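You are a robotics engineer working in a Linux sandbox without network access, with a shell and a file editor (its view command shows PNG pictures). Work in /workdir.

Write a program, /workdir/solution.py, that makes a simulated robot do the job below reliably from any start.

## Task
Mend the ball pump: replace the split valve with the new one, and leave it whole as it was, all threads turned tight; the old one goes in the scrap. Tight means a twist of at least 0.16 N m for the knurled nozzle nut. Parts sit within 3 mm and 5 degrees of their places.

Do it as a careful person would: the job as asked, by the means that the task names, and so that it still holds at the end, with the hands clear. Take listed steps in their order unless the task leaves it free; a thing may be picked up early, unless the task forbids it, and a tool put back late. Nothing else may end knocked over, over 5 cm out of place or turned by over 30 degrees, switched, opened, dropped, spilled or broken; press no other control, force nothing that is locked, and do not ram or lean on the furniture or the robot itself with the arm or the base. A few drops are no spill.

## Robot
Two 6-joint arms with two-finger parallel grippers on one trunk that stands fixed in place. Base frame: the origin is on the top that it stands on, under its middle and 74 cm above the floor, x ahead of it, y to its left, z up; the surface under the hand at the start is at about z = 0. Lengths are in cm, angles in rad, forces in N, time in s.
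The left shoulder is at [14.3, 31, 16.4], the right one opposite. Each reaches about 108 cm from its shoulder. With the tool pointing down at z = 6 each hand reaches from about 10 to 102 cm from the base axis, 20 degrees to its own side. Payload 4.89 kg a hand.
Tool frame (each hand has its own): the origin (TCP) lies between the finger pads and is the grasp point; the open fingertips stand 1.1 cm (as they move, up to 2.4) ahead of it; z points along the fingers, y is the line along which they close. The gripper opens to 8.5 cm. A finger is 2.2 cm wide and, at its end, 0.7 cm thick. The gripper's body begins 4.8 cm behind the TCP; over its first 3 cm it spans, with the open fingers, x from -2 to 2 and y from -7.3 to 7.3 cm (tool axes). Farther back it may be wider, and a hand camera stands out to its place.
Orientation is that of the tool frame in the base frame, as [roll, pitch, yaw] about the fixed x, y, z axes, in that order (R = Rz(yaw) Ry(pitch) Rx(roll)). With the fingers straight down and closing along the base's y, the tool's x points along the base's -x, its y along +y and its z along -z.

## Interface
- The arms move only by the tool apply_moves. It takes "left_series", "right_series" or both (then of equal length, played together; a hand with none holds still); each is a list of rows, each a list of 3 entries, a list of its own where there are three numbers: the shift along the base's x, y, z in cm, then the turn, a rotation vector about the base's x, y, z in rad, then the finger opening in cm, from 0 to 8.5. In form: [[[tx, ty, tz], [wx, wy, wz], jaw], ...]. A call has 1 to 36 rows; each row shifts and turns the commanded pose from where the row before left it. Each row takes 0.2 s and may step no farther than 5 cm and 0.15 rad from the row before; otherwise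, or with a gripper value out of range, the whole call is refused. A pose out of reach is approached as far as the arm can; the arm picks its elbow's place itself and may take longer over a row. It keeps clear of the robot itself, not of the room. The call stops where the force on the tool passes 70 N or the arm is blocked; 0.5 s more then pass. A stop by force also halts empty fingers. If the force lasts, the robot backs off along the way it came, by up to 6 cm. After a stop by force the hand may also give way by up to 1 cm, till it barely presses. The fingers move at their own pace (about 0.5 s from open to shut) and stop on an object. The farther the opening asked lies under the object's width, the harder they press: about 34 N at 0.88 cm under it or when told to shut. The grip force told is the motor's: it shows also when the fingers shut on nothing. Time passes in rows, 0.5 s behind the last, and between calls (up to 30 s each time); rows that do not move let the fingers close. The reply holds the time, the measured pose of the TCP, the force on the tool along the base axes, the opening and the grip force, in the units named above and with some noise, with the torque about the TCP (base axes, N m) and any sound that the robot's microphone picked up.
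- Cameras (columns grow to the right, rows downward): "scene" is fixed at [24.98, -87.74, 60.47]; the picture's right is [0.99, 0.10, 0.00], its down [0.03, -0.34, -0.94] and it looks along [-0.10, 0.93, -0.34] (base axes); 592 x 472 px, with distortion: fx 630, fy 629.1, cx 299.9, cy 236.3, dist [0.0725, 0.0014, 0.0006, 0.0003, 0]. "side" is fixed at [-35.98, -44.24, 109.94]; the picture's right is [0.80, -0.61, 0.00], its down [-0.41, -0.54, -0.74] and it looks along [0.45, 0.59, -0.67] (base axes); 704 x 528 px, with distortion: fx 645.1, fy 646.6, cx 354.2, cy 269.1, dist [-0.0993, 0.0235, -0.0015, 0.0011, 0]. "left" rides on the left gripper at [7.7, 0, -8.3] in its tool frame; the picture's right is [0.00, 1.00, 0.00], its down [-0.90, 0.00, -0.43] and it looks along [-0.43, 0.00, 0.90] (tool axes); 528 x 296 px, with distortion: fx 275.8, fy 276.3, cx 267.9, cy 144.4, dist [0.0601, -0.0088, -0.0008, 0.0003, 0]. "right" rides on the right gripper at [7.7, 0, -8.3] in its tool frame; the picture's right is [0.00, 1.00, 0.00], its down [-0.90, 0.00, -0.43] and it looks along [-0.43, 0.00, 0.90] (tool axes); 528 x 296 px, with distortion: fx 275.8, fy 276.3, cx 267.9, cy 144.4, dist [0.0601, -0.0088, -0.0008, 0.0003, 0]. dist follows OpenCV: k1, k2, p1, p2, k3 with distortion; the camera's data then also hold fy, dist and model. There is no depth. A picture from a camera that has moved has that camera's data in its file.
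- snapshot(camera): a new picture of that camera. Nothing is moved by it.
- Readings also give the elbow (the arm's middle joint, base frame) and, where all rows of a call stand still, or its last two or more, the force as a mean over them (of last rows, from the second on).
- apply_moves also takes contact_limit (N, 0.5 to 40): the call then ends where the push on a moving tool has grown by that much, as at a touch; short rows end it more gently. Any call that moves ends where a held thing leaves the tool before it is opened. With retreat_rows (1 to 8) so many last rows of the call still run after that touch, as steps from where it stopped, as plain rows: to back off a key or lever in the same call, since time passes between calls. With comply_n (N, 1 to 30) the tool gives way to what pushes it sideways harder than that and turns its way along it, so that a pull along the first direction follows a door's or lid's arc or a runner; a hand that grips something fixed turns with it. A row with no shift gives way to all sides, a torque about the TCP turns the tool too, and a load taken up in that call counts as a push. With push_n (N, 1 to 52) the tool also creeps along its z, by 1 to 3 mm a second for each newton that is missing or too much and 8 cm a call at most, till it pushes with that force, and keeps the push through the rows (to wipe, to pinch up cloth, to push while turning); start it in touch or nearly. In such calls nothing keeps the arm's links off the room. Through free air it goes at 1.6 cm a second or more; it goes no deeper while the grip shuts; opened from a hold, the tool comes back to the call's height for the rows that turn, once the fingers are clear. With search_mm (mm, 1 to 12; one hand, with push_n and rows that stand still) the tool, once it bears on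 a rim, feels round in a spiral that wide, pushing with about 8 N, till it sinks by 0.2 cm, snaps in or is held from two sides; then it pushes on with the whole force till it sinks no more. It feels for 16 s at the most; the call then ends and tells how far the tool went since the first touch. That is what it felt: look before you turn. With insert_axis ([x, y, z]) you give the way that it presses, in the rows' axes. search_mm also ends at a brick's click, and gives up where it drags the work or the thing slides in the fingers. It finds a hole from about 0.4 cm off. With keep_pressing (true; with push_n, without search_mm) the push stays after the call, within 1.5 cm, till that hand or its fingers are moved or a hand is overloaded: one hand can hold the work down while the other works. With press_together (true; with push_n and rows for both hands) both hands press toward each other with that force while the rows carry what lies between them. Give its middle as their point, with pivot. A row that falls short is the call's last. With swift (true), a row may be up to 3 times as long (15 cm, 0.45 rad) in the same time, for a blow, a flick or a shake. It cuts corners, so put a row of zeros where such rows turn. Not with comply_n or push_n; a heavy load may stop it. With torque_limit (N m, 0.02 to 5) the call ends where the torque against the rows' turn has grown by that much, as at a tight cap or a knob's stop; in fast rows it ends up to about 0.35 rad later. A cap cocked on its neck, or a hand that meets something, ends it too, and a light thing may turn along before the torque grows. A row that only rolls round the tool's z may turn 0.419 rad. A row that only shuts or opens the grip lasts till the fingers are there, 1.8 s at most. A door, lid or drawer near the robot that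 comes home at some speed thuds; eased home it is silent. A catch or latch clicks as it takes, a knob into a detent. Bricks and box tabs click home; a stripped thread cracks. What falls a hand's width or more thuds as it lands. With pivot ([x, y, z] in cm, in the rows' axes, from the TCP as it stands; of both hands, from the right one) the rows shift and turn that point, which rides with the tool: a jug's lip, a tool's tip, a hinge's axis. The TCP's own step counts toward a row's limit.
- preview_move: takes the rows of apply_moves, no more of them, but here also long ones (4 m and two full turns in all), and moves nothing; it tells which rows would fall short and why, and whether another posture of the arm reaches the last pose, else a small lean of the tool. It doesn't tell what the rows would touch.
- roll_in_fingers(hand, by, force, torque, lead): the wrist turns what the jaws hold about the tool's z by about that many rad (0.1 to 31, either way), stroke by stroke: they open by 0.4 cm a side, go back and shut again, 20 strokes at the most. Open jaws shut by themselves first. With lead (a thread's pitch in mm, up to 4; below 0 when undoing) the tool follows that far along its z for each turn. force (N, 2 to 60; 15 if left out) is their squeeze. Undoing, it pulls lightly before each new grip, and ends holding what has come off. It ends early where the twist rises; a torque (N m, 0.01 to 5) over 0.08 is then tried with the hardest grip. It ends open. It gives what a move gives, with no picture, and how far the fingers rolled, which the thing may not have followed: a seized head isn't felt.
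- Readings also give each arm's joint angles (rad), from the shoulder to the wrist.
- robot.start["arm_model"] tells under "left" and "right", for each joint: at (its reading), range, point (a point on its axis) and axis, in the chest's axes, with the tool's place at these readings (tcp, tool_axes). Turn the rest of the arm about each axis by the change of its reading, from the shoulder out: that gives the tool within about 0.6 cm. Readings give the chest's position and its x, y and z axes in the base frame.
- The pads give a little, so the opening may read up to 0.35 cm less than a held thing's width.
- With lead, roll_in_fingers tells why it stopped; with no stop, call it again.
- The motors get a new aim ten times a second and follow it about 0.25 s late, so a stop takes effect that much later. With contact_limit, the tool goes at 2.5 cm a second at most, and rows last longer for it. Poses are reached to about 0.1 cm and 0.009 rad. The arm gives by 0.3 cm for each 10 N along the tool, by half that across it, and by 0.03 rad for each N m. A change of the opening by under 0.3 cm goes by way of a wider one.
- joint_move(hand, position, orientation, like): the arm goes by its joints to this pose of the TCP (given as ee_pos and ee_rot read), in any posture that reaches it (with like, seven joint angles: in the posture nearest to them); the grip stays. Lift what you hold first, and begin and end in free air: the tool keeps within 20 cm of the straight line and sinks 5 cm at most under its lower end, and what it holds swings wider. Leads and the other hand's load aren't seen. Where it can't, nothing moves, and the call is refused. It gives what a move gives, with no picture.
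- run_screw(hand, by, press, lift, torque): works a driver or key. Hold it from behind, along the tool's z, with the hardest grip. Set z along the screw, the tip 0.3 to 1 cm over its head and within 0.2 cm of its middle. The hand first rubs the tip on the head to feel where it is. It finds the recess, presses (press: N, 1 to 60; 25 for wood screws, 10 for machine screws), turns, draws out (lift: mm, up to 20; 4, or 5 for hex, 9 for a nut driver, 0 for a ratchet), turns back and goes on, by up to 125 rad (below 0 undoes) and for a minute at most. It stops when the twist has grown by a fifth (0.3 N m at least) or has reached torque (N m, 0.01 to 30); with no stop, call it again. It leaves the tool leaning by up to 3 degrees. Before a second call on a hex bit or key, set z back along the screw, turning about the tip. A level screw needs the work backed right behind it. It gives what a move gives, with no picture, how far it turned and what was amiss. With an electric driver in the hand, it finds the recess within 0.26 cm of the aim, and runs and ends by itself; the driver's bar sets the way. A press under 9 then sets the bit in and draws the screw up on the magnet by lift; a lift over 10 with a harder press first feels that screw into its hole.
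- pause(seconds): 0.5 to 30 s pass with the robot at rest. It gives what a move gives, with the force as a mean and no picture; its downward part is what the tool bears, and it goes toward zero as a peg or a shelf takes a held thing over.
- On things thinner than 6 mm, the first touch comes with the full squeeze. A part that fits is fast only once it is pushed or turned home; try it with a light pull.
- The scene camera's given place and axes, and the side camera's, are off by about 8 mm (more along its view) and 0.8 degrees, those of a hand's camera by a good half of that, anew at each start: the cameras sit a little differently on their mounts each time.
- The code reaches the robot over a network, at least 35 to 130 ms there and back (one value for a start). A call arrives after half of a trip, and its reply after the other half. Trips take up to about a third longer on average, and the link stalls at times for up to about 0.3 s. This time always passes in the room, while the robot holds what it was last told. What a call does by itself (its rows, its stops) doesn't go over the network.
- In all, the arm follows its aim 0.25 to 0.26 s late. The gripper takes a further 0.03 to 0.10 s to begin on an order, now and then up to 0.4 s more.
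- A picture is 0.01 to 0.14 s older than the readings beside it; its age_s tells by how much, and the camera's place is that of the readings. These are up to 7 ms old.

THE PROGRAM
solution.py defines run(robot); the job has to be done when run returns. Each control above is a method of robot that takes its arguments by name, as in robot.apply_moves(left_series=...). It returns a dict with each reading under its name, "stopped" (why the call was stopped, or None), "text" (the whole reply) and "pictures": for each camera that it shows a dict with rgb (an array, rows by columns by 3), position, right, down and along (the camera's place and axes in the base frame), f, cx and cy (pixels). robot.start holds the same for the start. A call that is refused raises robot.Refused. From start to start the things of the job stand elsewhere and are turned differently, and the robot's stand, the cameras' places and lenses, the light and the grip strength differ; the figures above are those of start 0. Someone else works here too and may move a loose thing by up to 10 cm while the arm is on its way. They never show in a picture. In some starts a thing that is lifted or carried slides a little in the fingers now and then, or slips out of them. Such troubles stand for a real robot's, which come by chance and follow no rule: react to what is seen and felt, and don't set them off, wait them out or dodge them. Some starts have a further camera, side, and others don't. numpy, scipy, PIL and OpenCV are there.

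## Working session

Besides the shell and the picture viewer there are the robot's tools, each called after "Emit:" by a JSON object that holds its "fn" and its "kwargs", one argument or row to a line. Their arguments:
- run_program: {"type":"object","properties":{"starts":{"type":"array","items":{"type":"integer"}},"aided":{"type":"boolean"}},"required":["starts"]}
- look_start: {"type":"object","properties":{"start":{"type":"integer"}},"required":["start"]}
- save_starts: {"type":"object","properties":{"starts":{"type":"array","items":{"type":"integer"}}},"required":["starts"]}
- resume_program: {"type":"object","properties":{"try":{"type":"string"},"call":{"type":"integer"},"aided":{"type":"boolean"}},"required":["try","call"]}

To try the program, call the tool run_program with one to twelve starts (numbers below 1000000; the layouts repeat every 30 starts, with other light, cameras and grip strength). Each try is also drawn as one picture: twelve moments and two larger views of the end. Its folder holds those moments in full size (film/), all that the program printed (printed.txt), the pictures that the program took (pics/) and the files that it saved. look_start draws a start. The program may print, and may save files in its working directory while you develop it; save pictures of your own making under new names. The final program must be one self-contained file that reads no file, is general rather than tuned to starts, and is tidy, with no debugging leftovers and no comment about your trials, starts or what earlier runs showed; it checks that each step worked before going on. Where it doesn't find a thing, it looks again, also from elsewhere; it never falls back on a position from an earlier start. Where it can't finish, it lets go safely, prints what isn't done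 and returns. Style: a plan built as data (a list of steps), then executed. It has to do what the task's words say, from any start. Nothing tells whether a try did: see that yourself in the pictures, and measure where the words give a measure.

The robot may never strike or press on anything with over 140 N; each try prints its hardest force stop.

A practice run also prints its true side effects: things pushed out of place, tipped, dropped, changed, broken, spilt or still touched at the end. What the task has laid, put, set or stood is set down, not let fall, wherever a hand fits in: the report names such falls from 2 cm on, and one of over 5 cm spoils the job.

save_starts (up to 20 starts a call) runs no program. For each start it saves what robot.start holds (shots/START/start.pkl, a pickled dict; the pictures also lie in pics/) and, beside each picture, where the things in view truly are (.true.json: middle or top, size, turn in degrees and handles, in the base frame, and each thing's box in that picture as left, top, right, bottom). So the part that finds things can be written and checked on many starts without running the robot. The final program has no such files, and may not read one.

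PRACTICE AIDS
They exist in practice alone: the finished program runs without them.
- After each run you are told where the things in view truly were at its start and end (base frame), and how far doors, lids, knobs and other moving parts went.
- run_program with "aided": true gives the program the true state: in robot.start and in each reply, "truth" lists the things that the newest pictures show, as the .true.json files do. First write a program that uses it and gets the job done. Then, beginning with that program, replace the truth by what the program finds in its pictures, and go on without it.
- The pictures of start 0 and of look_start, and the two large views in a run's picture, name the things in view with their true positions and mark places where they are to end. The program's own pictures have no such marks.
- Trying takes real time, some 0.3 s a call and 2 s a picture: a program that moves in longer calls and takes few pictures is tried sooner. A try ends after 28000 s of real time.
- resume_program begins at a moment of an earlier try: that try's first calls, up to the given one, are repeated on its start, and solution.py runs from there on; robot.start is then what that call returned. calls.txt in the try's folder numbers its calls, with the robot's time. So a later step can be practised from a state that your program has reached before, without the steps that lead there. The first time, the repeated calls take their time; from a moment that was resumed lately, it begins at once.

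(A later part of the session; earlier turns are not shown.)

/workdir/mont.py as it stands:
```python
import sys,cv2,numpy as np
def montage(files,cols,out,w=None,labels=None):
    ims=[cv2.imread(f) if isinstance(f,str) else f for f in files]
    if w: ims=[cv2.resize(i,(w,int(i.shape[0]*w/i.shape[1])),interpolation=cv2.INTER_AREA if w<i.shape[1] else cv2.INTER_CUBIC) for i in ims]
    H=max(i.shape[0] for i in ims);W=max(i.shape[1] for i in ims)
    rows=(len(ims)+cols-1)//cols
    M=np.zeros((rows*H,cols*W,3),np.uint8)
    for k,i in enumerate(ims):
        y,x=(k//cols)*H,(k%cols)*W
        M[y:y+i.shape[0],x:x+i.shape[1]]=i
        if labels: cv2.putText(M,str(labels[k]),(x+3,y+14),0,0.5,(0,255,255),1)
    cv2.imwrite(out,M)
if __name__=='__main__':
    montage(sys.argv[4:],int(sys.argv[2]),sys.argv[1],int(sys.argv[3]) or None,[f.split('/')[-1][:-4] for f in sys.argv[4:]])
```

Emit:
{"fn": "run_program", "kwargs": {
  "starts": [400,401,402,403,404,405,406,407,408,409]
}}

```text
start 400: the program ran to its end; ended at 565 s after 215 calls; force stops 0; side effects: none; picture: runs/041_start400/film.png
truly, at the start (base frame, cm): valve middle [24.3, 27.1, 1.2], turned -25.0 degrees; pump nozzle middle [17.0, 20.0, 17.3], turned -90.0 degrees; knurled nozzle nut middle [17.0, 20.0, 14.8], turned -90.0 degrees; scrap top [20.6, 39.6, 0.4], turned -84.0 degrees; wiring chart middle [51.4, -45.0, 13.3], turned -90.0 degrees; insulating tape middle [53.0, -12.0, 1.0], turned -90.0 degrees; leaflet middle [42.0, 25.5, 13.3], turned -84.0 degrees; scrap tray middle [20.6, 39.6, 1.4], turned -84.0 degrees
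truly, at the end (base frame, cm): valve middle [17.0, 20.0, 14.8], turned -36.0 degrees; pump nozzle middle [17.0, 20.0, 17.3], turned -75.0 degrees; knurled nozzle nut middle [17.0, 20.0, 14.8], turned -148.0 degrees; split valve middle [21.6, 39.7, 1.6], turned 46.0 degrees; scrap top [20.5, 39.6, 0.4], turned -84.0 degrees; leaflet middle [42.0, 25.5, 13.3], turned -84.0 degrees; insulating tape middle [53.0, -12.0, 1.0], turned -90.0 degrees
The pump is mended and the split valve is in the scrap.

start 401: the program ran to its end; ended at 559 s after 216 calls; force stops 0; side effects: none; picture: runs/041_start401/film.png
truly, at the start (base frame, cm): valve middle [21.9, 9.8, 1.2], turned -103.0 degrees; pump nozzle middle [17.0, 20.0, 17.3], turned -90.0 degrees; knurled nozzle nut middle [17.0, 20.0, 14.8], turned -90.0 degrees; scrap top [2.5, 19.2, 0.4], turned -167.0 degrees; leaflet middle [38.1, 21.3, 13.3], turned -99.0 degrees; insulating tape middle [53.0, -12.0, 1.0], turned -90.0 degrees; pump body middle [17.0, 20.0, 7.9], turned -90.0 degrees
truly, at the end (base frame, cm): valve middle [17.0, 20.0, 14.8], turned -54.0 degrees; pump nozzle middle [17.0, 20.0, 17.3], turned -94.0 degrees; knurled nozzle nut middle [17.0, 20.0, 14.8], turned -144.0 degrees; split valve middle [2.3, 20.4, 1.6], turned -93.0 degrees; scrap top [2.5, 19.2, 0.4], turned -167.0 degrees; leaflet middle [38.1, 21.3, 13.3], turned -99.0 degrees; insulating tape middle [53.0, -12.0, 1.0], turned -90.0 degrees
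The pump is mended and the split valve is in the scrap.

start 402: the program ran to its end; ended at 554 s after 206 calls; force stops 0; side effects: none; picture: runs/041_start402/film.png
truly, at the start (base frame, cm): valve middle [13.6, 29.4, 1.2], turned -168.0 degrees; pump nozzle middle [17.0, 20.0, 17.3], turned -90.0 degrees; knurled nozzle nut middle [17.0, 20.0, 14.8], turned -90.0 degrees; scrap top [2.0, 23.8, 0.4], turned 89.0 degrees; leaflet middle [37.9, 22.2, 13.3], turned -97.0 degrees; pump body middle [17.0, 20.0, 7.9], turned -90.0 degrees; insulating tape middle [53.0, -12.0, 1.0], turned -90.0 degrees
truly, at the end (base frame, cm): valve middle [17.0, 20.0, 14.8], turned 102.0 degrees; pump nozzle middle [17.0, 20.0, 17.3], turned -73.0 degrees; knurled nozzle nut middle [17.0, 20.0, 14.8], turned -150.0 degrees; split valve middle [2.0, 23.9, 1.6], turned -92.0 degrees; scrap top [2.0, 23.8, 0.4], turned 89.0 degrees; leaflet middle [37.9, 22.2, 13.3], turned -97.0 degrees; insulating tape middle [53.0, -12.0, 1.0], turned -90.0 degrees
The pump is mended and the split valve is in the scrap.

start 403: the program ran to its end; ended at 519 s after 203 calls; force stops 0; side effects: none; picture: runs/041_start403/film.png
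truly, at the start (base frame, cm): valve middle [26.7, 14.1, 1.2], turned 161.0 degrees; pump nozzle middle [17.0, 20.0, 17.3], turned -90.0 degrees; knurled nozzle nut middle [17.0, 20.0, 14.8], turned -90.0 degrees; scrap top [23.4, 38.0, 0.4], turned -92.0 degrees; leaflet middle [41.0, 18.0, 13.3], turned -89.0 degrees; insulating tape middle [53.0, -12.0, 1.0], turned -90.0 degrees
truly, at the end (base frame, cm): valve middle [17.0, 20.0, 14.8], turned 176.0 degrees; pump nozzle middle [17.0, 20.0, 17.3], turned -90.0 degrees; knurled nozzle nut middle [17.0, 20.0, 14.8], turned -152.0 degrees; split valve middle [23.5, 38.1, 1.6], turned -93.0 degrees; scrap top [23.4, 38.0, 0.4], turned -92.0 degrees; leaflet middle [41.0, 18.0, 13.3], turned -89.0 degrees; insulating tape middle [53.0, -12.0, 1.0], turned -90.0 degrees
The pump is mended and the split valve is in the scrap.

start 404: the program ran to its end; ended at 586 s after 229 calls; force stops 0; side effects: none; picture: runs/041_start404/film.png
truly, at the start (base frame, cm): valve middle [9.6, 10.0, 1.2], turned -57.0 degrees; pump nozzle middle [17.0, 20.0, 17.3], turned -90.0 degrees; knurled nozzle nut middle [17.0, 20.0, 14.8], turned -90.0 degrees; scrap top [20.6, 41.6, 0.4], turned -85.0 degrees; wiring chart middle [51.4, -45.0, 13.3], turned -90.0 degrees; insulating tape middle [53.0, -12.0, 1.0], turned -90.0 degrees
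truly, at the end (base frame, cm): valve middle [17.0, 20.0, 14.8], turned -86.0 degrees; pump nozzle middle [17.0, 20.0, 17.3], turned -88.0 degrees; knurled nozzle nut middle [17.0, 20.0, 14.8], turned -167.0 degrees; split valve middle [20.5, 41.8, 1.6], turned -31.0 degrees; scrap top [20.6, 41.6, 0.4], turned -85.0 degrees; leaflet middle [39.9, 25.6, 13.3], turned -90.0 degrees; insulating tape middle [53.0, -12.0, 1.0], turned -90.0 degrees
The pump is mended and the split valve is in the scrap.

start 405: the program ran to its end; ended at 667 s after 290 calls; force stops 0; side effects: none; picture: runs/041_start405/film.png
truly, at the start (base frame, cm): valve middle [4.1, 23.5, 1.2], turned 10.0 degrees; pump nozzle middle [17.0, 20.0, 17.3], turned -90.0 degrees; knurled nozzle nut middle [17.0, 20.0, 14.8], turned -90.0 degrees; wiring chart middle [51.4, -45.0, 13.3], turned -90.0 degrees; insulating tape middle [53.0, -12.0, 1.0], turned -90.0 degrees; scrap tray middle [17.4, 34.8, 1.4], turned -90.0 degrees; leaflet middle [46.5, 19.0, 13.3], turned -82.0 degrees; pump body middle [17.0, 20.0, 7.9], turned -90.0 degrees
truly, at the end (base frame, cm): valve middle [17.0, 20.0, 14.8], turned 34.0 degrees; pump nozzle middle [17.0, 20.0, 17.3], turned -75.0 degrees; knurled nozzle nut middle [17.0, 20.0, 14.8], turned -167.0 degrees; split valve middle [17.5, 35.2, 1.6], turned -46.0 degrees; scrap top [17.4, 34.9, 0.4], turned -90.0 degrees; leaflet middle [46.5, 19.0, 13.3], turned -82.0 degrees; insulating tape middle [53.0, -12.0, 1.0], turned -90.0 degrees
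Setback: the nozzle has slipped out of the fingers.
The pump is mended and the split valve is in the scrap.

start 406: the program ran to its end; ended at 534 s after 207 calls; force stops 0; side effects: none; picture: runs/041_start406/film.png
truly, at the start (base frame, cm): valve middle [8.9, 17.7, 1.2], turned -157.0 degrees; pump nozzle middle [17.0, 25.0, 17.3], turned -90.0 degrees; knurled nozzle nut middle [17.0, 25.0, 14.8], turned -90.0 degrees; scrap top [23.7, 40.6, 0.4], turned -94.0 degrees; leaflet middle [42.9, 30.7, 13.3], turned -83.0 degrees; insulating tape middle [53.0, -7.0, 1.0], turned -90.0 degrees; pump body middle [17.0, 25.0, 7.9], turned -90.0 degrees
truly, at the end (base frame, cm): valve middle [17.0, 25.0, 14.8], turned -157.0 degrees; pump nozzle middle [17.1, 25.0, 17.3], turned -92.0 degrees; knurled nozzle nut middle [17.0, 25.0, 14.8], turned -152.0 degrees; split valve middle [23.8, 40.9, 1.6], turned -109.0 degrees; scrap top [23.7, 40.7, 0.4], turned -94.0 degrees; insulating tape middle [53.0, -7.0, 1.0], turned -90.0 degrees
The pump is mended and the split valve is in the scrap.

start 407: the program ran to its end; ended at 505 s after 204 calls; force stops 0; side effects: none; picture: runs/041_start407/film.png
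truly, at the start (base frame, cm): valve middle [5.7, 12.4, 1.2], turned -56.0 degrees; pump nozzle middle [17.0, 20.0, 17.3], turned -90.0 degrees; knurled nozzle nut middle [17.0, 20.0, 14.8], turned -90.0 degrees; scrap top [22.9, 35.7, 0.4], turned -108.0 degrees; ream of paper middle [-5.0, 84.8, 38.3], turned 2.0 degrees; leaflet middle [47.4, 20.5, 13.3], turned -97.0 degrees; insulating tape middle [53.0, -12.0, 1.0], turned -90.0 degrees; pump body middle [17.0, 20.0, 7.9], turned -90.0 degrees
truly, at the end (base frame, cm): valve middle [17.0, 20.0, 14.8], turned -15.0 degrees; pump nozzle middle [17.0, 20.0, 17.3], turned -94.0 degrees; knurled nozzle nut middle [17.0, 20.0, 14.8], turned -152.0 degrees; split valve middle [22.9, 35.8, 1.6], turned -89.0 degrees; scrap top [22.9, 35.7, 0.4], turned -108.0 degrees; ream of paper middle [-5.0, 84.8, 38.3], turned 2.0 degrees; leaflet middle [47.4, 20.5, 13.3], turned -97.0 degrees; insulating tape middle [53.0, -12.0, 1.0], turned -90.0 degrees
The pump is mended and the split valve is in the scrap.

start 408: the program ran to its end; ended at 591 s after 235 calls; force stops 0; side effects: none; picture: runs/041_start408/film.png
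truly, at the start (base frame, cm): valve middle [4.9, 9.3, 1.2], turned 131.0 degrees; pump nozzle middle [17.0, 20.0, 17.3], turned -90.0 degrees; knurled nozzle nut middle [17.0, 20.0, 14.8], turned -90.0 degrees; wiring chart middle [51.4, -45.0, 13.3], turned -90.0 degrees; insulating tape middle [53.0, -12.0, 1.0], turned -90.0 degrees; scrap tray middle [19.3, 38.6, 1.4], turned -89.0 degrees
truly, at the end (base frame, cm): valve middle [17.0, 20.0, 14.8], turned 131.0 degrees; pump nozzle middle [17.0, 20.0, 17.3], turned -89.0 degrees; knurled nozzle nut middle [17.0, 20.0, 14.8], turned -137.0 degrees; split valve middle [19.1, 38.8, 1.6], turned -33.0 degrees; scrap top [19.3, 38.6, 0.4], turned -89.0 degrees; leaflet middle [43.6, 16.7, 13.3], turned -70.0 degrees; insulating tape middle [53.0, -12.0, 1.0], turned -90.0 degrees
Setback: the nozzle nut has slipped out of the fingers.
The pump is mended and the split valve is in the scrap.

start 409: the program ran to its end; ended at 532 s after 215 calls; force stops 0; side effects: none; picture: runs/041_start409/film.png
truly, at the start (base frame, cm): valve middle [17.2, 29.5, 1.2], turned 77.0 degrees; pump nozzle middle [17.0, 20.0, 17.3], turned -90.0 degrees; knurled nozzle nut middle [17.0, 20.0, 14.8], turned -90.0 degrees; scrap top [2.2, 21.9, 0.4], turned 76.0 degrees; leaflet middle [49.3, 14.5, 13.3], turned -88.0 degrees; insulating tape middle [53.0, -12.0, 1.0], turned -90.0 degrees
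truly, at the end (base frame, cm): valve middle [17.0, 20.0, 14.8], turned 38.0 degrees; pump nozzle middle [17.0, 19.9, 17.3], turned -76.0 degrees; knurled nozzle nut middle [17.0, 20.0, 14.8], turned -153.0 degrees; split valve middle [2.2, 22.0, 1.6], turned -90.0 degrees; scrap top [2.2, 21.9, 0.4], turned 76.0 degrees; leaflet middle [49.3, 14.5, 13.3], turned -88.0 degrees; insulating tape middle [53.0, -12.0, 1.0], turned -90.0 degrees
The pump is mended and the split valve is in the scrap.
```

```bash
cd /workdir && cat t28.py && python3 t28.py 'runs/041_*'; ls runs/041_start400; grep -n -i -E "roll_in" runs/041_start400/calls.txt | cut -c1-300
```

```text
import glob,json,cv2,numpy as np,sys
from mont import montage
ims=[];lab=[]
for d in sorted(sum([glob.glob(p) for p in sys.argv[1:]],[])):
    n=int(d.split('start')[1]); top=np.array([17,25 if n%30 in (3,16) else 20,15.8]); best=None
    for f in sorted(glob.glob(d+'/pics/*_right.json')):
        j=json.load(open(f)); q=np.array([j['right'],j['down'],j['along']])@(top-j['position'])
        if not 17<q[2]<22 or abs(q[0])>1.5 or abs(q[1]+1.9)>1.5: continue
        u,v=int(j['cx']+j['f']*q[0]/q[2]),int(j['cy']+j['f']*q[1]/q[2]); im=cv2.imread(f[:-4]+'png')[v-32:v+32,u-32:u+32].astype(float)
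        g=((im[...,1]>1.4*im[...,2]+5)&(im[...,1]>1.1*im[...,0])).sum()
        if g>150: best=im
    if best is None: best=np.zeros((64,64,3))
    ims.append(cv2.resize((255*(best/255)**0.7).astype(np.uint8),None,fx=2.6,fy=2.6,interpolation=cv2.INTER_CUBIC)); lab.append(n)
montage(ims,8,'v/a.png',None,lab)
calls.txt
film
film.png
pics
printed.txt
solution.py
41:41 141.9 s roll_in_fingers
42:42 183.9 s roll_in_fingers
197:197 486.6 s roll_in_fingers
198:198 532.1 s roll_in_fingers
```

Emit:
{"fn": "run_program", "kwargs": {
  "starts": [410,411,412,413,414,415,416,417,418,419]
}}

```text
start 410: the program ran to its end; ended at 529 s after 207 calls; force stops 0; side effects: none; picture: runs/042_start410/film.png
truly, at the start (base frame, cm): valve middle [3.5, 24.7, 1.2], turned -157.0 degrees; pump nozzle middle [17.0, 20.0, 17.3], turned -90.0 degrees; knurled nozzle nut middle [17.0, 20.0, 14.8], turned -90.0 degrees; scrap top [27.2, 35.3, 0.4], turned -83.0 degrees; leaflet middle [46.7, 26.6, 13.3], turned -95.0 degrees; pump body middle [17.0, 20.0, 7.9], turned -90.0 degrees; insulating tape middle [53.0, -12.0, 1.0], turned -90.0 degrees
truly, at the end (base frame, cm): pump nozzle middle [17.0, 20.0, 17.3], turned -84.0 degrees; knurled nozzle nut middle [17.0, 20.0, 14.8], turned -148.0 degrees; split valve middle [27.2, 35.2, 1.6], turned -104.0 degrees; scrap top [27.2, 35.2, 0.4], turned -83.0 degrees; insulating tape middle [53.0, -12.0, 1.0], turned -90.0 degrees
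The pump is mended and the split valve is in the scrap.

start 411: the program ran to its end; ended at 511 s after 205 calls; force stops 0; side effects: none; picture: runs/042_start411/film.png
truly, at the start (base frame, cm): valve middle [11.2, 8.8, 1.2], turned -138.0 degrees; pump nozzle middle [17.0, 20.0, 17.3], turned -90.0 degrees; knurled nozzle nut middle [17.0, 20.0, 14.8], turned -90.0 degrees; scrap top [25.7, 37.2, 0.4], turned -76.0 degrees; ream of paper middle [-5.0, 84.8, 38.3], turned 2.0 degrees; leaflet middle [44.4, 22.8, 13.3], turned -86.0 degrees; insulating tape middle [53.0, -12.0, 1.0], turned -90.0 degrees
truly, at the end (base frame, cm): valve middle [17.0, 20.0, 14.8], turned -150.0 degrees; pump nozzle middle [17.0, 20.0, 17.3], turned -88.0 degrees; knurled nozzle nut middle [17.0, 20.0, 14.8], turned -151.0 degrees; split valve middle [25.8, 37.2, 1.6], turned -106.0 degrees; scrap top [25.7, 37.2, 0.4], turned -76.0 degrees; ream of paper middle [-5.0, 84.8, 38.3], turned 2.0 degrees; leaflet middle [44.4, 22.8, 13.3], turned -86.0 degrees; insulating tape middle [53.0, -12.0, 1.0], turned -90.0 degrees
The pump is mended and the split valve is in the scrap.

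start 412: the program ran to its end; ended at 635 s after 262 calls; force stops 0; side effects: none; picture: runs/042_start412/film.png
truly, at the start (base frame, cm): valve middle [28.9, 29.9, 1.2], turned 162.0 degrees; pump nozzle middle [17.0, 20.0, 17.3], turned -90.0 degrees; knurled nozzle nut middle [17.0, 20.0, 14.8], turned -90.0 degrees; scrap top [22.1, 38.9, 0.4], turned -93.0 degrees; leaflet middle [46.4, 24.0, 13.3], turned -95.0 degrees; pump body middle [17.0, 20.0, 7.9], turned -90.0 degrees; insulating tape middle [53.0, -12.0, 1.0], turned -90.0 degrees
truly, at the end (base frame, cm): valve middle [17.0, 20.0, 14.8], turned -159.0 degrees; pump nozzle middle [17.0, 20.0, 17.3], turned 43.0 degrees; knurled nozzle nut middle [17.0, 20.0, 14.8], turned -173.0 degrees; split valve middle [22.1, 38.9, 1.6], turned -120.0 degrees; scrap top [22.1, 38.9, 0.4], turned -93.0 degrees; leaflet middle [46.4, 24.0, 13.3], turned -95.0 degrees; insulating tape middle [53.0, -12.0, 1.0], turned -90.0 degrees
Setback: the nozzle has slipped out of the fingers.
The pump is mended and the split valve is in the scrap.

start 413: the program ran to its end; ended at 627 s after 241 calls; force stops 0; side effects: none; picture: runs/042_start413/film.png
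truly, at the start (base frame, cm): valve middle [22.7, 25.0, 1.2], turned 161.0 degrees; pump nozzle middle [17.0, 20.0, 17.3], turned -90.0 degrees; knurled nozzle nut middle [17.0, 20.0, 14.8], turned -90.0 degrees; wiring chart middle [51.4, -45.0, 13.3], turned -90.0 degrees; insulating tape middle [53.0, -12.0, 1.0], turned -90.0 degrees
truly, at the end (base frame, cm): valve middle [17.0, 20.0, 14.8], turned -107.0 degrees; pump nozzle middle [17.0, 20.0, 17.3], turned -90.0 degrees; knurled nozzle nut middle [17.0, 20.0, 14.8], turned -151.0 degrees; split valve middle [18.8, 37.5, 1.6], turned 12.0 degrees; scrap top [17.9, 37.5, 0.4], turned -96.0 degrees; leaflet middle [40.4, 24.3, 13.3], turned -84.0 degrees; insulating tape middle [53.0, -12.0, 1.0], turned -90.0 degrees
The pump is mended and the split valve is in the scrap.

start 414: the program ran to its end; ended at 565 s after 230 calls; force stops 0; side effects: none; picture: runs/042_start414/film.png
truly, at the start (base frame, cm): valve middle [7.8, 7.1, 1.2], turned -62.0 degrees; pump nozzle middle [17.0, 20.0, 17.3], turned -90.0 degrees; knurled nozzle nut middle [17.0, 20.0, 14.8], turned -90.0 degrees; scrap top [19.7, 37.6, 0.4], turned -94.0 degrees; wiring chart middle [51.4, -45.0, 13.3], turned -90.0 degrees; insulating tape middle [53.0, -12.0, 1.0], turned -90.0 degrees
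truly, at the end (base frame, cm): pump nozzle middle [17.0, 20.0, 17.3], turned -88.0 degrees; knurled nozzle nut middle [17.0, 20.0, 14.8], turned -151.0 degrees; split valve middle [20.8, 37.6, 1.6], turned 33.0 degrees; scrap top [19.7, 37.6, 0.4], turned -94.0 degrees; leaflet middle [45.1, 21.0, 13.3], turned -109.0 degrees; insulating tape middle [53.0, -12.0, 1.0], turned -90.0 degrees
The pump is mended and the split valve is in the scrap.

start 415: the program ran to its end; ended at 561 s after 228 calls; force stops 0; side effects: none; picture: runs/042_start415/film.png
truly, at the start (base frame, cm): valve middle [9.8, 30.2, 1.2], turned -32.0 degrees; pump nozzle middle [17.0, 20.0, 17.3], turned -90.0 degrees; knurled nozzle nut middle [17.0, 20.0, 14.8], turned -90.0 degrees; scrap top [23.0, 39.8, 0.4], turned -124.0 degrees; leaflet middle [43.2, 22.0, 13.3], turned -93.0 degrees; pump body middle [17.0, 20.0, 7.9], turned -90.0 degrees; insulating tape middle [53.0, -12.0, 1.0], turned -90.0 degrees; scrap tray middle [23.0, 39.8, 1.4], turned -124.0 degrees
truly, at the end (base frame, cm): valve middle [17.0, 20.0, 14.8], turned 25.0 degrees; pump nozzle middle [17.0, 20.0, 17.3], turned -98.0 degrees; knurled nozzle nut middle [17.0, 20.0, 14.8], turned -147.0 degrees; split valve middle [23.2, 39.9, 1.6], turned -87.0 degrees; scrap top [23.0, 39.8, 0.4], turned -124.0 degrees; leaflet middle [43.2, 22.0, 13.3], turned -93.0 degrees; insulating tape middle [53.0, -12.0, 1.0], turned -90.0 degrees
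The pump is mended and the split valve is in the scrap.

start 416: the program ran to its end; ended at 552 s after 216 calls; force stops 0; side effects: none; picture: runs/042_start416/film.png
truly, at the start (base frame, cm): valve middle [11.7, 5.2, 1.2], turned 85.0 degrees; pump nozzle middle [17.0, 20.0, 17.3], turned -90.0 degrees; knurled nozzle nut middle [17.0, 20.0, 14.8], turned -90.0 degrees; wiring chart middle [51.4, -45.0, 13.3], turned -90.0 degrees; insulating tape middle [53.0, -12.0, 1.0], turned -90.0 degrees; scrap tray middle [20.2, 40.1, 1.4], turned -109.0 degrees
truly, at the end (base frame, cm): pump nozzle middle [17.0, 20.0, 17.3], turned -92.0 degrees; knurled nozzle nut middle [17.0, 20.0, 14.8], turned -149.0 degrees; split valve middle [21.2, 39.8, 1.6], turned -30.0 degrees; scrap top [20.2, 40.1, 0.4], turned -109.0 degrees; leaflet middle [37.9, 15.6, 13.3], turned -89.0 degrees; insulating tape middle [53.0, -12.0, 1.0], turned -90.0 degrees
The pump is mended and the split valve is in the scrap.

start 417: the program ran to its end; ended at 561 s after 214 calls; force stops 0; side effects: none; picture: runs/042_start417/film.png
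truly, at the start (base frame, cm): valve middle [9.1, 23.1, 1.2], turned -116.0 degrees; pump nozzle middle [17.0, 20.0, 17.3], turned -90.0 degrees; knurled nozzle nut middle [17.0, 20.0, 14.8], turned -90.0 degrees; scrap top [25.3, 35.1, 0.4], turned -115.0 degrees; leaflet middle [44.8, 13.8, 13.3], turned -91.0 degrees; pump body middle [17.0, 20.0, 7.9], turned -90.0 degrees
truly, at the end (base frame, cm): valve middle [17.0, 20.0, 14.8], turned -129.0 degrees; pump nozzle middle [17.0, 20.0, 17.3], turned -89.0 degrees; knurled nozzle nut middle [17.0, 20.0, 14.8], turned -153.0 degrees; split valve middle [25.2, 35.3, 1.6], turned -105.0 degrees; scrap top [25.3, 35.1, 0.4], turned -115.0 degrees; leaflet middle [44.8, 13.8, 13.3], turned -91.0 degrees; insulating tape middle [53.0, -12.0, 1.0], turned -90.0 degrees
The pump is mended and the split valve is in the scrap.

start 418: the program ran to its end; ended at 530 s after 211 calls; force stops 0; side effects: none; picture: runs/042_start418/film.png
truly, at the start (base frame, cm): valve middle [25.3, 25.4, 1.2], turned 62.0 degrees; pump nozzle middle [17.0, 20.0, 17.3], turned -90.0 degrees; knurled nozzle nut middle [17.0, 20.0, 14.8], turned -90.0 degrees; scrap top [1.1, 21.8, 0.4], turned -85.0 degrees; ream of paper middle [-5.0, 84.8, 38.3], turned 2.0 degrees; leaflet middle [45.1, 19.2, 13.3], turned -102.0 degrees; pump body middle [17.0, 20.0, 7.9], turned -90.0 degrees; insulating tape middle [53.0, -12.0, 1.0], turned -90.0 degrees
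truly, at the end (base frame, cm): valve middle [17.0, 20.0, 14.8], turned 86.0 degrees; pump nozzle middle [17.0, 20.0, 17.3], turned -103.0 degrees; knurled nozzle nut middle [17.0, 20.0, 14.8], turned -150.0 degrees; split valve middle [1.2, 21.9, 1.6], turned -107.0 degrees; scrap top [1.1, 21.8, 0.4], turned -85.0 degrees; ream of paper middle [-5.0, 84.8, 38.3], turned 2.0 degrees; leaflet middle [45.1, 19.2, 13.3], turned -102.0 degrees; insulating tape middle [53.0, -12.0, 1.0], turned -90.0 degrees
The pump is mended and the split valve is in the scrap.

start 419: the program ran to its end; ended at 588 s after 241 calls; force stops 0; side effects: none; picture: runs/042_start419/film.png
truly, at the start (base frame, cm): valve middle [24.4, 29.4, 1.2], turned 78.0 degrees; pump nozzle middle [17.0, 20.0, 17.3], turned -90.0 degrees; knurled nozzle nut middle [17.0, 20.0, 14.8], turned -90.0 degrees; scrap top [26.1, 39.2, 0.4], turned -118.0 degrees; leaflet middle [49.5, 19.8, 13.3], turned -86.0 degrees; pump body middle [17.0, 20.0, 7.9], turned -90.0 degrees; scrap tray middle [26.1, 39.2, 1.4], turned -118.0 degrees; insulating tape middle [53.0, -12.0, 1.0], turned -90.0 degrees
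truly, at the end (base frame, cm): valve middle [17.0, 20.0, 14.8], turned 62.0 degrees; pump nozzle middle [17.0, 20.0, 17.3], turned -90.0 degrees; knurled nozzle nut middle [17.0, 20.0, 14.8], turned 170.0 degrees; split valve middle [26.1, 39.3, 1.6], turned -74.0 degrees; scrap top [26.1, 39.2, 0.4], turned -118.0 degrees; leaflet middle [49.5, 19.8, 13.3], turned -86.0 degrees; insulating tape middle [53.0, -12.0, 1.0], turned -90.0 degrees
The pump is mended and the split valve is in the scrap.
```

Emit:
{"fn": "run_program", "kwargs": {
  "starts": [420,421,422,423,424,425,426,427,428,429]
}}

```text
start 420: the program ran to its end; ended at 571 s after 221 calls; force stops 0; side effects: none; picture: runs/043_start420/film.png
truly, at the start (base frame, cm): valve middle [3.9, 17.6, 1.2], turned 80.0 degrees; pump nozzle middle [17.0, 20.0, 17.3], turned -90.0 degrees; knurled nozzle nut middle [17.0, 20.0, 14.8], turned -90.0 degrees; scrap top [24.1, 37.3, 0.4], turned -75.0 degrees; leaflet middle [44.9, 20.0, 13.3], turned -89.0 degrees; scrap tray middle [24.1, 37.3, 1.4], turned -75.0 degrees; insulating tape middle [53.0, -12.0, 1.0], turned -90.0 degrees; pump body middle [17.0, 20.0, 7.9], turned -90.0 degrees
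truly, at the end (base frame, cm): valve middle [17.0, 20.0, 14.8], turned 109.0 degrees; pump nozzle middle [17.0, 20.0, 17.3], turned -92.0 degrees; knurled nozzle nut middle [17.0, 20.0, 14.8], turned -150.0 degrees; split valve middle [24.2, 37.4, 1.6], turned -93.0 degrees; scrap top [24.1, 37.3, 0.4], turned -75.0 degrees; leaflet middle [44.9, 20.0, 13.3], turned -89.0 degrees; insulating tape middle [53.0, -12.0, 1.0], turned -90.0 degrees
Setback: the hand did not get where it was sent (it fell short).
The pump is mended and the split valve is in the scrap.

start 421: the program ran to its end; ended at 951 s after 426 calls; force stops 0; side effects: none; picture: runs/043_start421/film.png
truly, at the start (base frame, cm): valve middle [15.8, 5.0, 1.2], turned 38.0 degrees; pump nozzle middle [17.0, 20.0, 17.3], turned -90.0 degrees; knurled nozzle nut middle [17.0, 20.0, 14.8], turned -90.0 degrees; scrap top [4.3, 24.9, 0.4], turned 111.0 degrees; leaflet middle [45.4, 19.5, 13.3], turned -93.0 degrees; insulating tape middle [53.0, -12.0, 1.0], turned -90.0 degrees; pump body middle [17.0, 20.0, 7.9], turned -90.0 degrees
truly, at the end (base frame, cm): valve middle [17.0, 20.0, 14.8], turned 172.0 degrees; pump nozzle middle [17.0, 20.0, 17.3], turned -90.0 degrees; knurled nozzle nut middle [17.0, 20.0, 14.8], turned -157.0 degrees; split valve middle [4.3, 25.2, 1.6], turned -93.0 degrees; scrap top [4.3, 24.9, 0.4], turned 111.0 degrees; leaflet middle [45.4, 19.5, 13.3], turned -93.0 degrees; insulating tape middle [53.0, -12.0, 1.0], turned -90.0 degrees
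Setback: the new valve has slipped out of the fingers.
Setback: the new valve has slipped out of the fingers.
The pump is mended and the split valve is in the scrap.

start 422: the program ran to its end; ended at 517 s after 203 calls; force stops 0; side effects: none; picture: runs/043_start422/film.png
truly, at the start (base frame, cm): valve middle [2.6, 25.7, 1.2], turned -15.0 degrees; pump nozzle middle [17.0, 20.0, 17.3], turned -90.0 degrees; knurled nozzle nut middle [17.0, 20.0, 14.8], turned -90.0 degrees; scrap top [19.3, 36.3, 0.4], turned -77.0 degrees; wiring chart middle [51.4, -45.0, 13.3], turned -90.0 degrees; insulating tape middle [53.0, -12.0, 1.0], turned -90.0 degrees; leaflet middle [44.5, 20.9, 13.3], turned -79.0 degrees
truly, at the end (base frame, cm): valve middle [17.0, 20.0, 14.8], turned -11.0 degrees; pump nozzle middle [17.0, 20.0, 17.3], turned -94.0 degrees; knurled nozzle nut middle [17.0, 20.0, 14.8], turned -151.0 degrees; split valve middle [20.5, 36.7, 1.6], turned -134.0 degrees; scrap top [19.3, 36.3, 0.4], turned -77.0 degrees; leaflet middle [44.5, 20.9, 13.3], turned -79.0 degrees; insulating tape middle [53.0, -12.0, 1.0], turned -90.0 degrees
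The pump is mended and the split valve is in the scrap.

start 423: the program ran to its end; ended at 560 s after 214 calls; force stops 0; side effects: none; picture: runs/043_start423/film.png
truly, at the start (base frame, cm): valve middle [9.6, 16.0, 1.2], turned -14.0 degrees; pump nozzle middle [17.0, 25.0, 17.3], turned -90.0 degrees; knurled nozzle nut middle [17.0, 25.0, 14.8], turned -90.0 degrees; scrap top [18.8, 39.6, 0.4], turned -86.0 degrees; wiring chart middle [51.4, -40.0, 13.3], turned -90.0 degrees; leaflet middle [39.9, 26.2, 13.3], turned -94.0 degrees; insulating tape middle [53.0, -7.0, 1.0], turned -90.0 degrees; pump body middle [17.0, 25.0, 7.9], turned -90.0 degrees; blue plug middle [18.9, -30.8, 0.7], turned -90.0 degrees; yellow plug middle [18.9, -23.2, 0.7], turned -90.0 degrees; yellow plug middle [18.9, -17.8, 0.7], turned -90.0 degrees; scrap tray middle [18.8, 39.6, 1.4], turned -86.0 degrees
truly, at the end (base frame, cm): valve middle [17.0, 25.0, 14.8], turned 44.0 degrees; pump nozzle middle [17.0, 24.9, 17.3], turned -77.0 degrees; knurled nozzle nut middle [17.0, 25.0, 14.8], turned -154.0 degrees; split valve middle [19.7, 39.6, 1.6], turned 14.0 degrees; scrap top [18.8, 39.6, 0.4], turned -86.0 degrees; insulating tape middle [53.0, -7.0, 1.0], turned -90.0 degrees; leaflet middle [39.9, 26.2, 13.3], turned -94.0 degrees
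The pump is mended and the split valve is in the scrap.

start 424: the program ran to its end; ended at 537 s after 224 calls; force stops 0; side effects: none; picture: runs/043_start424/film.png
truly, at the start (base frame, cm): valve middle [17.4, 36.1, 1.2], turned 1.0 degrees; pump nozzle middle [17.0, 20.0, 17.3], turned -90.0 degrees; knurled nozzle nut middle [17.0, 20.0, 14.8], turned -90.0 degrees; scrap top [29.6, 27.4, 0.4], turned -78.0 degrees; ream of paper middle [-5.0, 84.8, 38.3], turned 2.0 degrees; leaflet middle [49.8, 24.3, 13.3], turned -94.0 degrees; pump body middle [17.0, 20.0, 7.9], turned -90.0 degrees; insulating tape middle [53.0, -12.0, 1.0], turned -90.0 degrees; scrap tray middle [29.6, 27.4, 1.4], turned -78.0 degrees
truly, at the end (base frame, cm): valve middle [17.0, 20.0, 14.8], turned -39.0 degrees; pump nozzle middle [17.0, 20.0, 17.3], turned -90.0 degrees; knurled nozzle nut middle [17.0, 20.0, 14.8], turned -145.0 degrees; split valve middle [29.7, 27.5, 1.6], turned -106.0 degrees; scrap top [29.6, 27.4, 0.4], turned -78.0 degrees; ream of paper middle [-5.0, 84.8, 38.3], turned 2.0 degrees; leaflet middle [49.8, 24.3, 13.3], turned -94.0 degrees; insulating tape middle [53.0, -12.0, 1.0], turned -90.0 degrees
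The pump is mended and the split valve is in the scrap.

start 425: the program ran to its end; ended at 505 s after 202 calls; force stops 0; side effects: none; picture: runs/043_start425/film.png
truly, at the start (base frame, cm): valve middle [24.6, 28.0, 1.2], turned 69.0 degrees; pump nozzle middle [17.0, 20.0, 17.3], turned -90.0 degrees; knurled nozzle nut middle [17.0, 20.0, 14.8], turned -90.0 degrees; scrap top [21.7, 39.1, 0.4], turned -68.0 degrees; ream of paper middle [-5.0, 84.8, 38.3], turned 2.0 degrees; wiring chart middle [51.4, -45.0, 13.3], turned -90.0 degrees; insulating tape middle [53.0, -12.0, 1.0], turned -90.0 degrees
truly, at the end (base frame, cm): valve middle [17.0, 20.0, 14.8], turned 56.0 degrees; pump nozzle middle [17.0, 20.0, 17.3], turned -87.0 degrees; knurled nozzle nut middle [17.0, 20.0, 14.8], turned -148.0 degrees; split valve middle [21.8, 39.2, 1.6], turned -119.0 degrees; scrap top [21.7, 39.1, 0.4], turned -68.0 degrees; ream of paper middle [-5.0, 84.8, 38.3], turned 2.0 degrees; leaflet middle [46.1, 15.6, 13.3], turned -74.0 degrees; insulating tape middle [53.0, -12.0, 1.0], turned -90.0 degrees
The pump is mended and the split valve is in the scrap.

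start 426: the program ran to its end; ended at 570 s after 212 calls; force stops 0; side effects: none; picture: runs/043_start426/film.png
truly, at the start (base frame, cm): valve middle [24.8, 19.4, 1.2], turned -62.0 degrees; pump nozzle middle [17.0, 20.0, 17.3], turned -90.0 degrees; knurled nozzle nut middle [17.0, 20.0, 14.8], turned -90.0 degrees; scrap top [18.5, 36.3, 0.4], turned -92.0 degrees; wiring chart middle [51.4, -45.0, 13.3], turned -90.0 degrees; insulating tape middle [53.0, -12.0, 1.0], turned -90.0 degrees; leaflet middle [40.8, 20.8, 13.3], turned -82.0 degrees
truly, at the end (base frame, cm): valve middle [17.0, 20.0, 14.8], turned -76.0 degrees; pump nozzle middle [17.0, 20.0, 17.3], turned -103.0 degrees; knurled nozzle nut middle [17.0, 20.0, 14.8], turned -150.0 degrees; split valve middle [18.2, 36.5, 1.6], turned -16.0 degrees; scrap top [18.5, 36.3, 0.4], turned -92.0 degrees; leaflet middle [40.8, 20.8, 13.3], turned -82.0 degrees; insulating tape middle [53.0, -12.0, 1.0], turned -90.0 degrees
The pump is mended and the split valve is in the scrap.

start 427: the program ran to its end; ended at 511 s after 203 calls; force stops 0; side effects: none; picture: runs/043_start427/film.png
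truly, at the start (base frame, cm): valve middle [15.6, 7.1, 1.2], turned -164.0 degrees; pump nozzle middle [17.0, 20.0, 17.3], turned -90.0 degrees; knurled nozzle nut middle [17.0, 20.0, 14.8], turned -90.0 degrees; scrap top [22.1, 40.7, 0.4], turned -101.0 degrees; ream of paper middle [-5.0, 84.8, 38.3], turned 2.0 degrees; leaflet middle [41.2, 19.3, 13.3], turned -92.0 degrees; pump body middle [17.0, 20.0, 7.9], turned -90.0 degrees; insulating tape middle [53.0, -12.0, 1.0], turned -90.0 degrees
truly, at the end (base frame, cm): valve middle [17.0, 20.0, 14.8], turned -143.0 degrees; pump nozzle middle [17.0, 20.0, 17.3], turned -86.0 degrees; knurled nozzle nut middle [17.0, 20.0, 14.8], turned -154.0 degrees; split valve middle [22.2, 40.9, 1.6], turned -107.0 degrees; scrap top [22.1, 40.7, 0.4], turned -101.0 degrees; ream of paper middle [-5.0, 84.8, 38.3], turned 2.0 degrees; leaflet middle [41.2, 19.3, 13.3], turned -92.0 degrees; insulating tape middle [53.0, -12.0, 1.0], turned -90.0 degrees
The pump is mended and the split valve is in the scrap.

start 428: the program ran to its end; ended at 686 s after 291 calls; force stops 0; side effects: none; picture: runs/043_start428/film.png
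truly, at the start (base frame, cm): valve middle [3.9, 9.1, 1.2], turned -79.0 degrees; pump nozzle middle [17.0, 20.0, 17.3], turned -90.0 degrees; knurled nozzle nut middle [17.0, 20.0, 14.8], turned -90.0 degrees; wiring chart middle [51.4, -45.0, 13.3], turned -90.0 degrees; insulating tape middle [53.0, -12.0, 1.0], turned -90.0 degrees
truly, at the end (base frame, cm): valve middle [17.0, 20.0, 14.8], turned -28.0 degrees; pump nozzle middle [17.0, 20.0, 17.3], turned -89.0 degrees; knurled nozzle nut middle [17.0, 20.0, 14.8], turned 169.0 degrees; split valve middle [21.7, 40.4, 1.6], turned -120.0 degrees; scrap top [21.5, 40.4, 0.4], turned -61.0 degrees; leaflet middle [44.2, 25.9, 13.3], turned -81.0 degrees; insulating tape middle [53.0, -12.0, 1.0], turned -90.0 degrees
Setback: the nozzle nut has slipped out of the fingers.
The pump is mended and the split valve is in the scrap.

start 429: the program ran to its end; ended at 536 s after 212 calls; force stops 0; side effects: none; picture: runs/043_start429/film.png
truly, at the start (base frame, cm): valve middle [28.3, 23.0, 1.2], turned 142.0 degrees; pump nozzle middle [17.0, 20.0, 17.3], turned -90.0 degrees; knurled nozzle nut middle [17.0, 20.0, 14.8], turned -90.0 degrees; leaflet middle [44.4, 24.0, 13.3], turned -92.0 degrees; pump body middle [17.0, 20.0, 7.9], turned -90.0 degrees; insulating tape middle [53.0, -12.0, 1.0], turned -90.0 degrees
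truly, at the end (base frame, cm): valve middle [17.0, 20.0, 14.8], turned 177.0 degrees; pump nozzle middle [17.0, 20.0, 17.3], turned -96.0 degrees; knurled nozzle nut middle [17.0, 20.0, 14.8], turned -144.0 degrees; split valve middle [22.5, 36.4, 1.6], turned -93.0 degrees; scrap top [22.5, 36.2, 0.4], turned -59.0 degrees; leaflet middle [44.4, 24.0, 13.3], turned -92.0 degrees; insulating tape middle [53.0, -12.0, 1.0], turned -90.0 degrees
The pump is mended and the split valve is in the scrap.
```

```bash
cd /workdir && md5sum solution.py runs/04[123]_*/solution.py | awk '{print $1}' | sort | uniq -c; python3 t28.py 'runs/04[123]_*'; grep -H Setback runs/04[123]_*/printed.txt; echo; head -60 runs/043_start420/calls.txt | tr '\n' ';'; ls runs/043_start420/film
```

```text
     31 12b8df9562e32538e1a76959b1a6156b
runs/041_start405/printed.txt:Setback: the nozzle has slipped out of the fingers.
runs/041_start408/printed.txt:Setback: the nozzle nut has slipped out of the fingers.
runs/042_start412/printed.txt:Setback: the nozzle has slipped out of the fingers.
runs/043_start420/printed.txt:Setback: the hand did not get where it was sent (it fell short).
runs/043_start421/printed.txt:Setback: the new valve has slipped out of the fingers.
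runs/043_start421/printed.txt:Setback: the new valve has slipped out of the fingers.
runs/043_start428/printed.txt:Setback: the nozzle nut has slipped out of the fingers.

1 1.6 s apply_moves;2 6.6 s apply_moves;3 14.4 s apply_moves;4 22.2 s apply_moves;5 26.6 s apply_moves;6 27.6 s apply_moves;7 33.6 s apply_moves;8 33.6 s snapshot;9 36.5 s apply_moves;10 36.6 s snapshot;11 41.5 s apply_moves;12 41.5 s snapshot;13 46.0 s apply_moves;14 46.0 s snapshot;15 49.5 s apply_moves;16 49.5 s snapshot;17 50.0 s preview_move;18 54.6 s apply_moves;19 54.6 s snapshot;20 54.8 s preview_move;21 59.4 s apply_moves;22 59.5 s snapshot;23 59.7 s preview_move;24 64.7 s apply_moves;25 64.8 s snapshot;26 65.0 s preview_move;27 70.2 s apply_moves;28 70.3 s snapshot;29 71.7 s preview_move;30 76.7 s apply_moves;31 76.8 s snapshot;32 77.1 s preview_move;33 80.5 s apply_moves;34 80.6 s snapshot;35 80.9 s preview_move;36 84.8 s apply_moves;37 84.8 s snapshot;38 86.4 s apply_moves;39 88.4 s apply_moves;40 140.6 s roll_in_fingers;41 181.9 s roll_in_fingers;42 187.1 s apply_moves;43 188.4 s apply_moves;44 190.2 s apply_moves;45 190.3 s snapshot;46 191.6 s apply_moves;47 193.7 s apply_moves;48 194.1 s preview_move;49 198.5 s apply_moves;50 198.6 s snapshot;51 200.0 s apply_moves;52 203.4 s apply_moves;53 204.8 s apply_moves;54 206.8 s apply_moves;55 207.0 s preview_move;56 211.0 s apply_moves;57 212.0 s apply_moves;58 212.1 s snapshot;59 213.5 s preview_move;60 215.7 s apply_moves;00_0s.png
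01_22s.png
02_41s.png
03_60s.png
04_77s.png
05_182s.png
06_216s.png
07_256s.png
08_301s.png
09_368s.png
10_437s.png
11_571s.png
```

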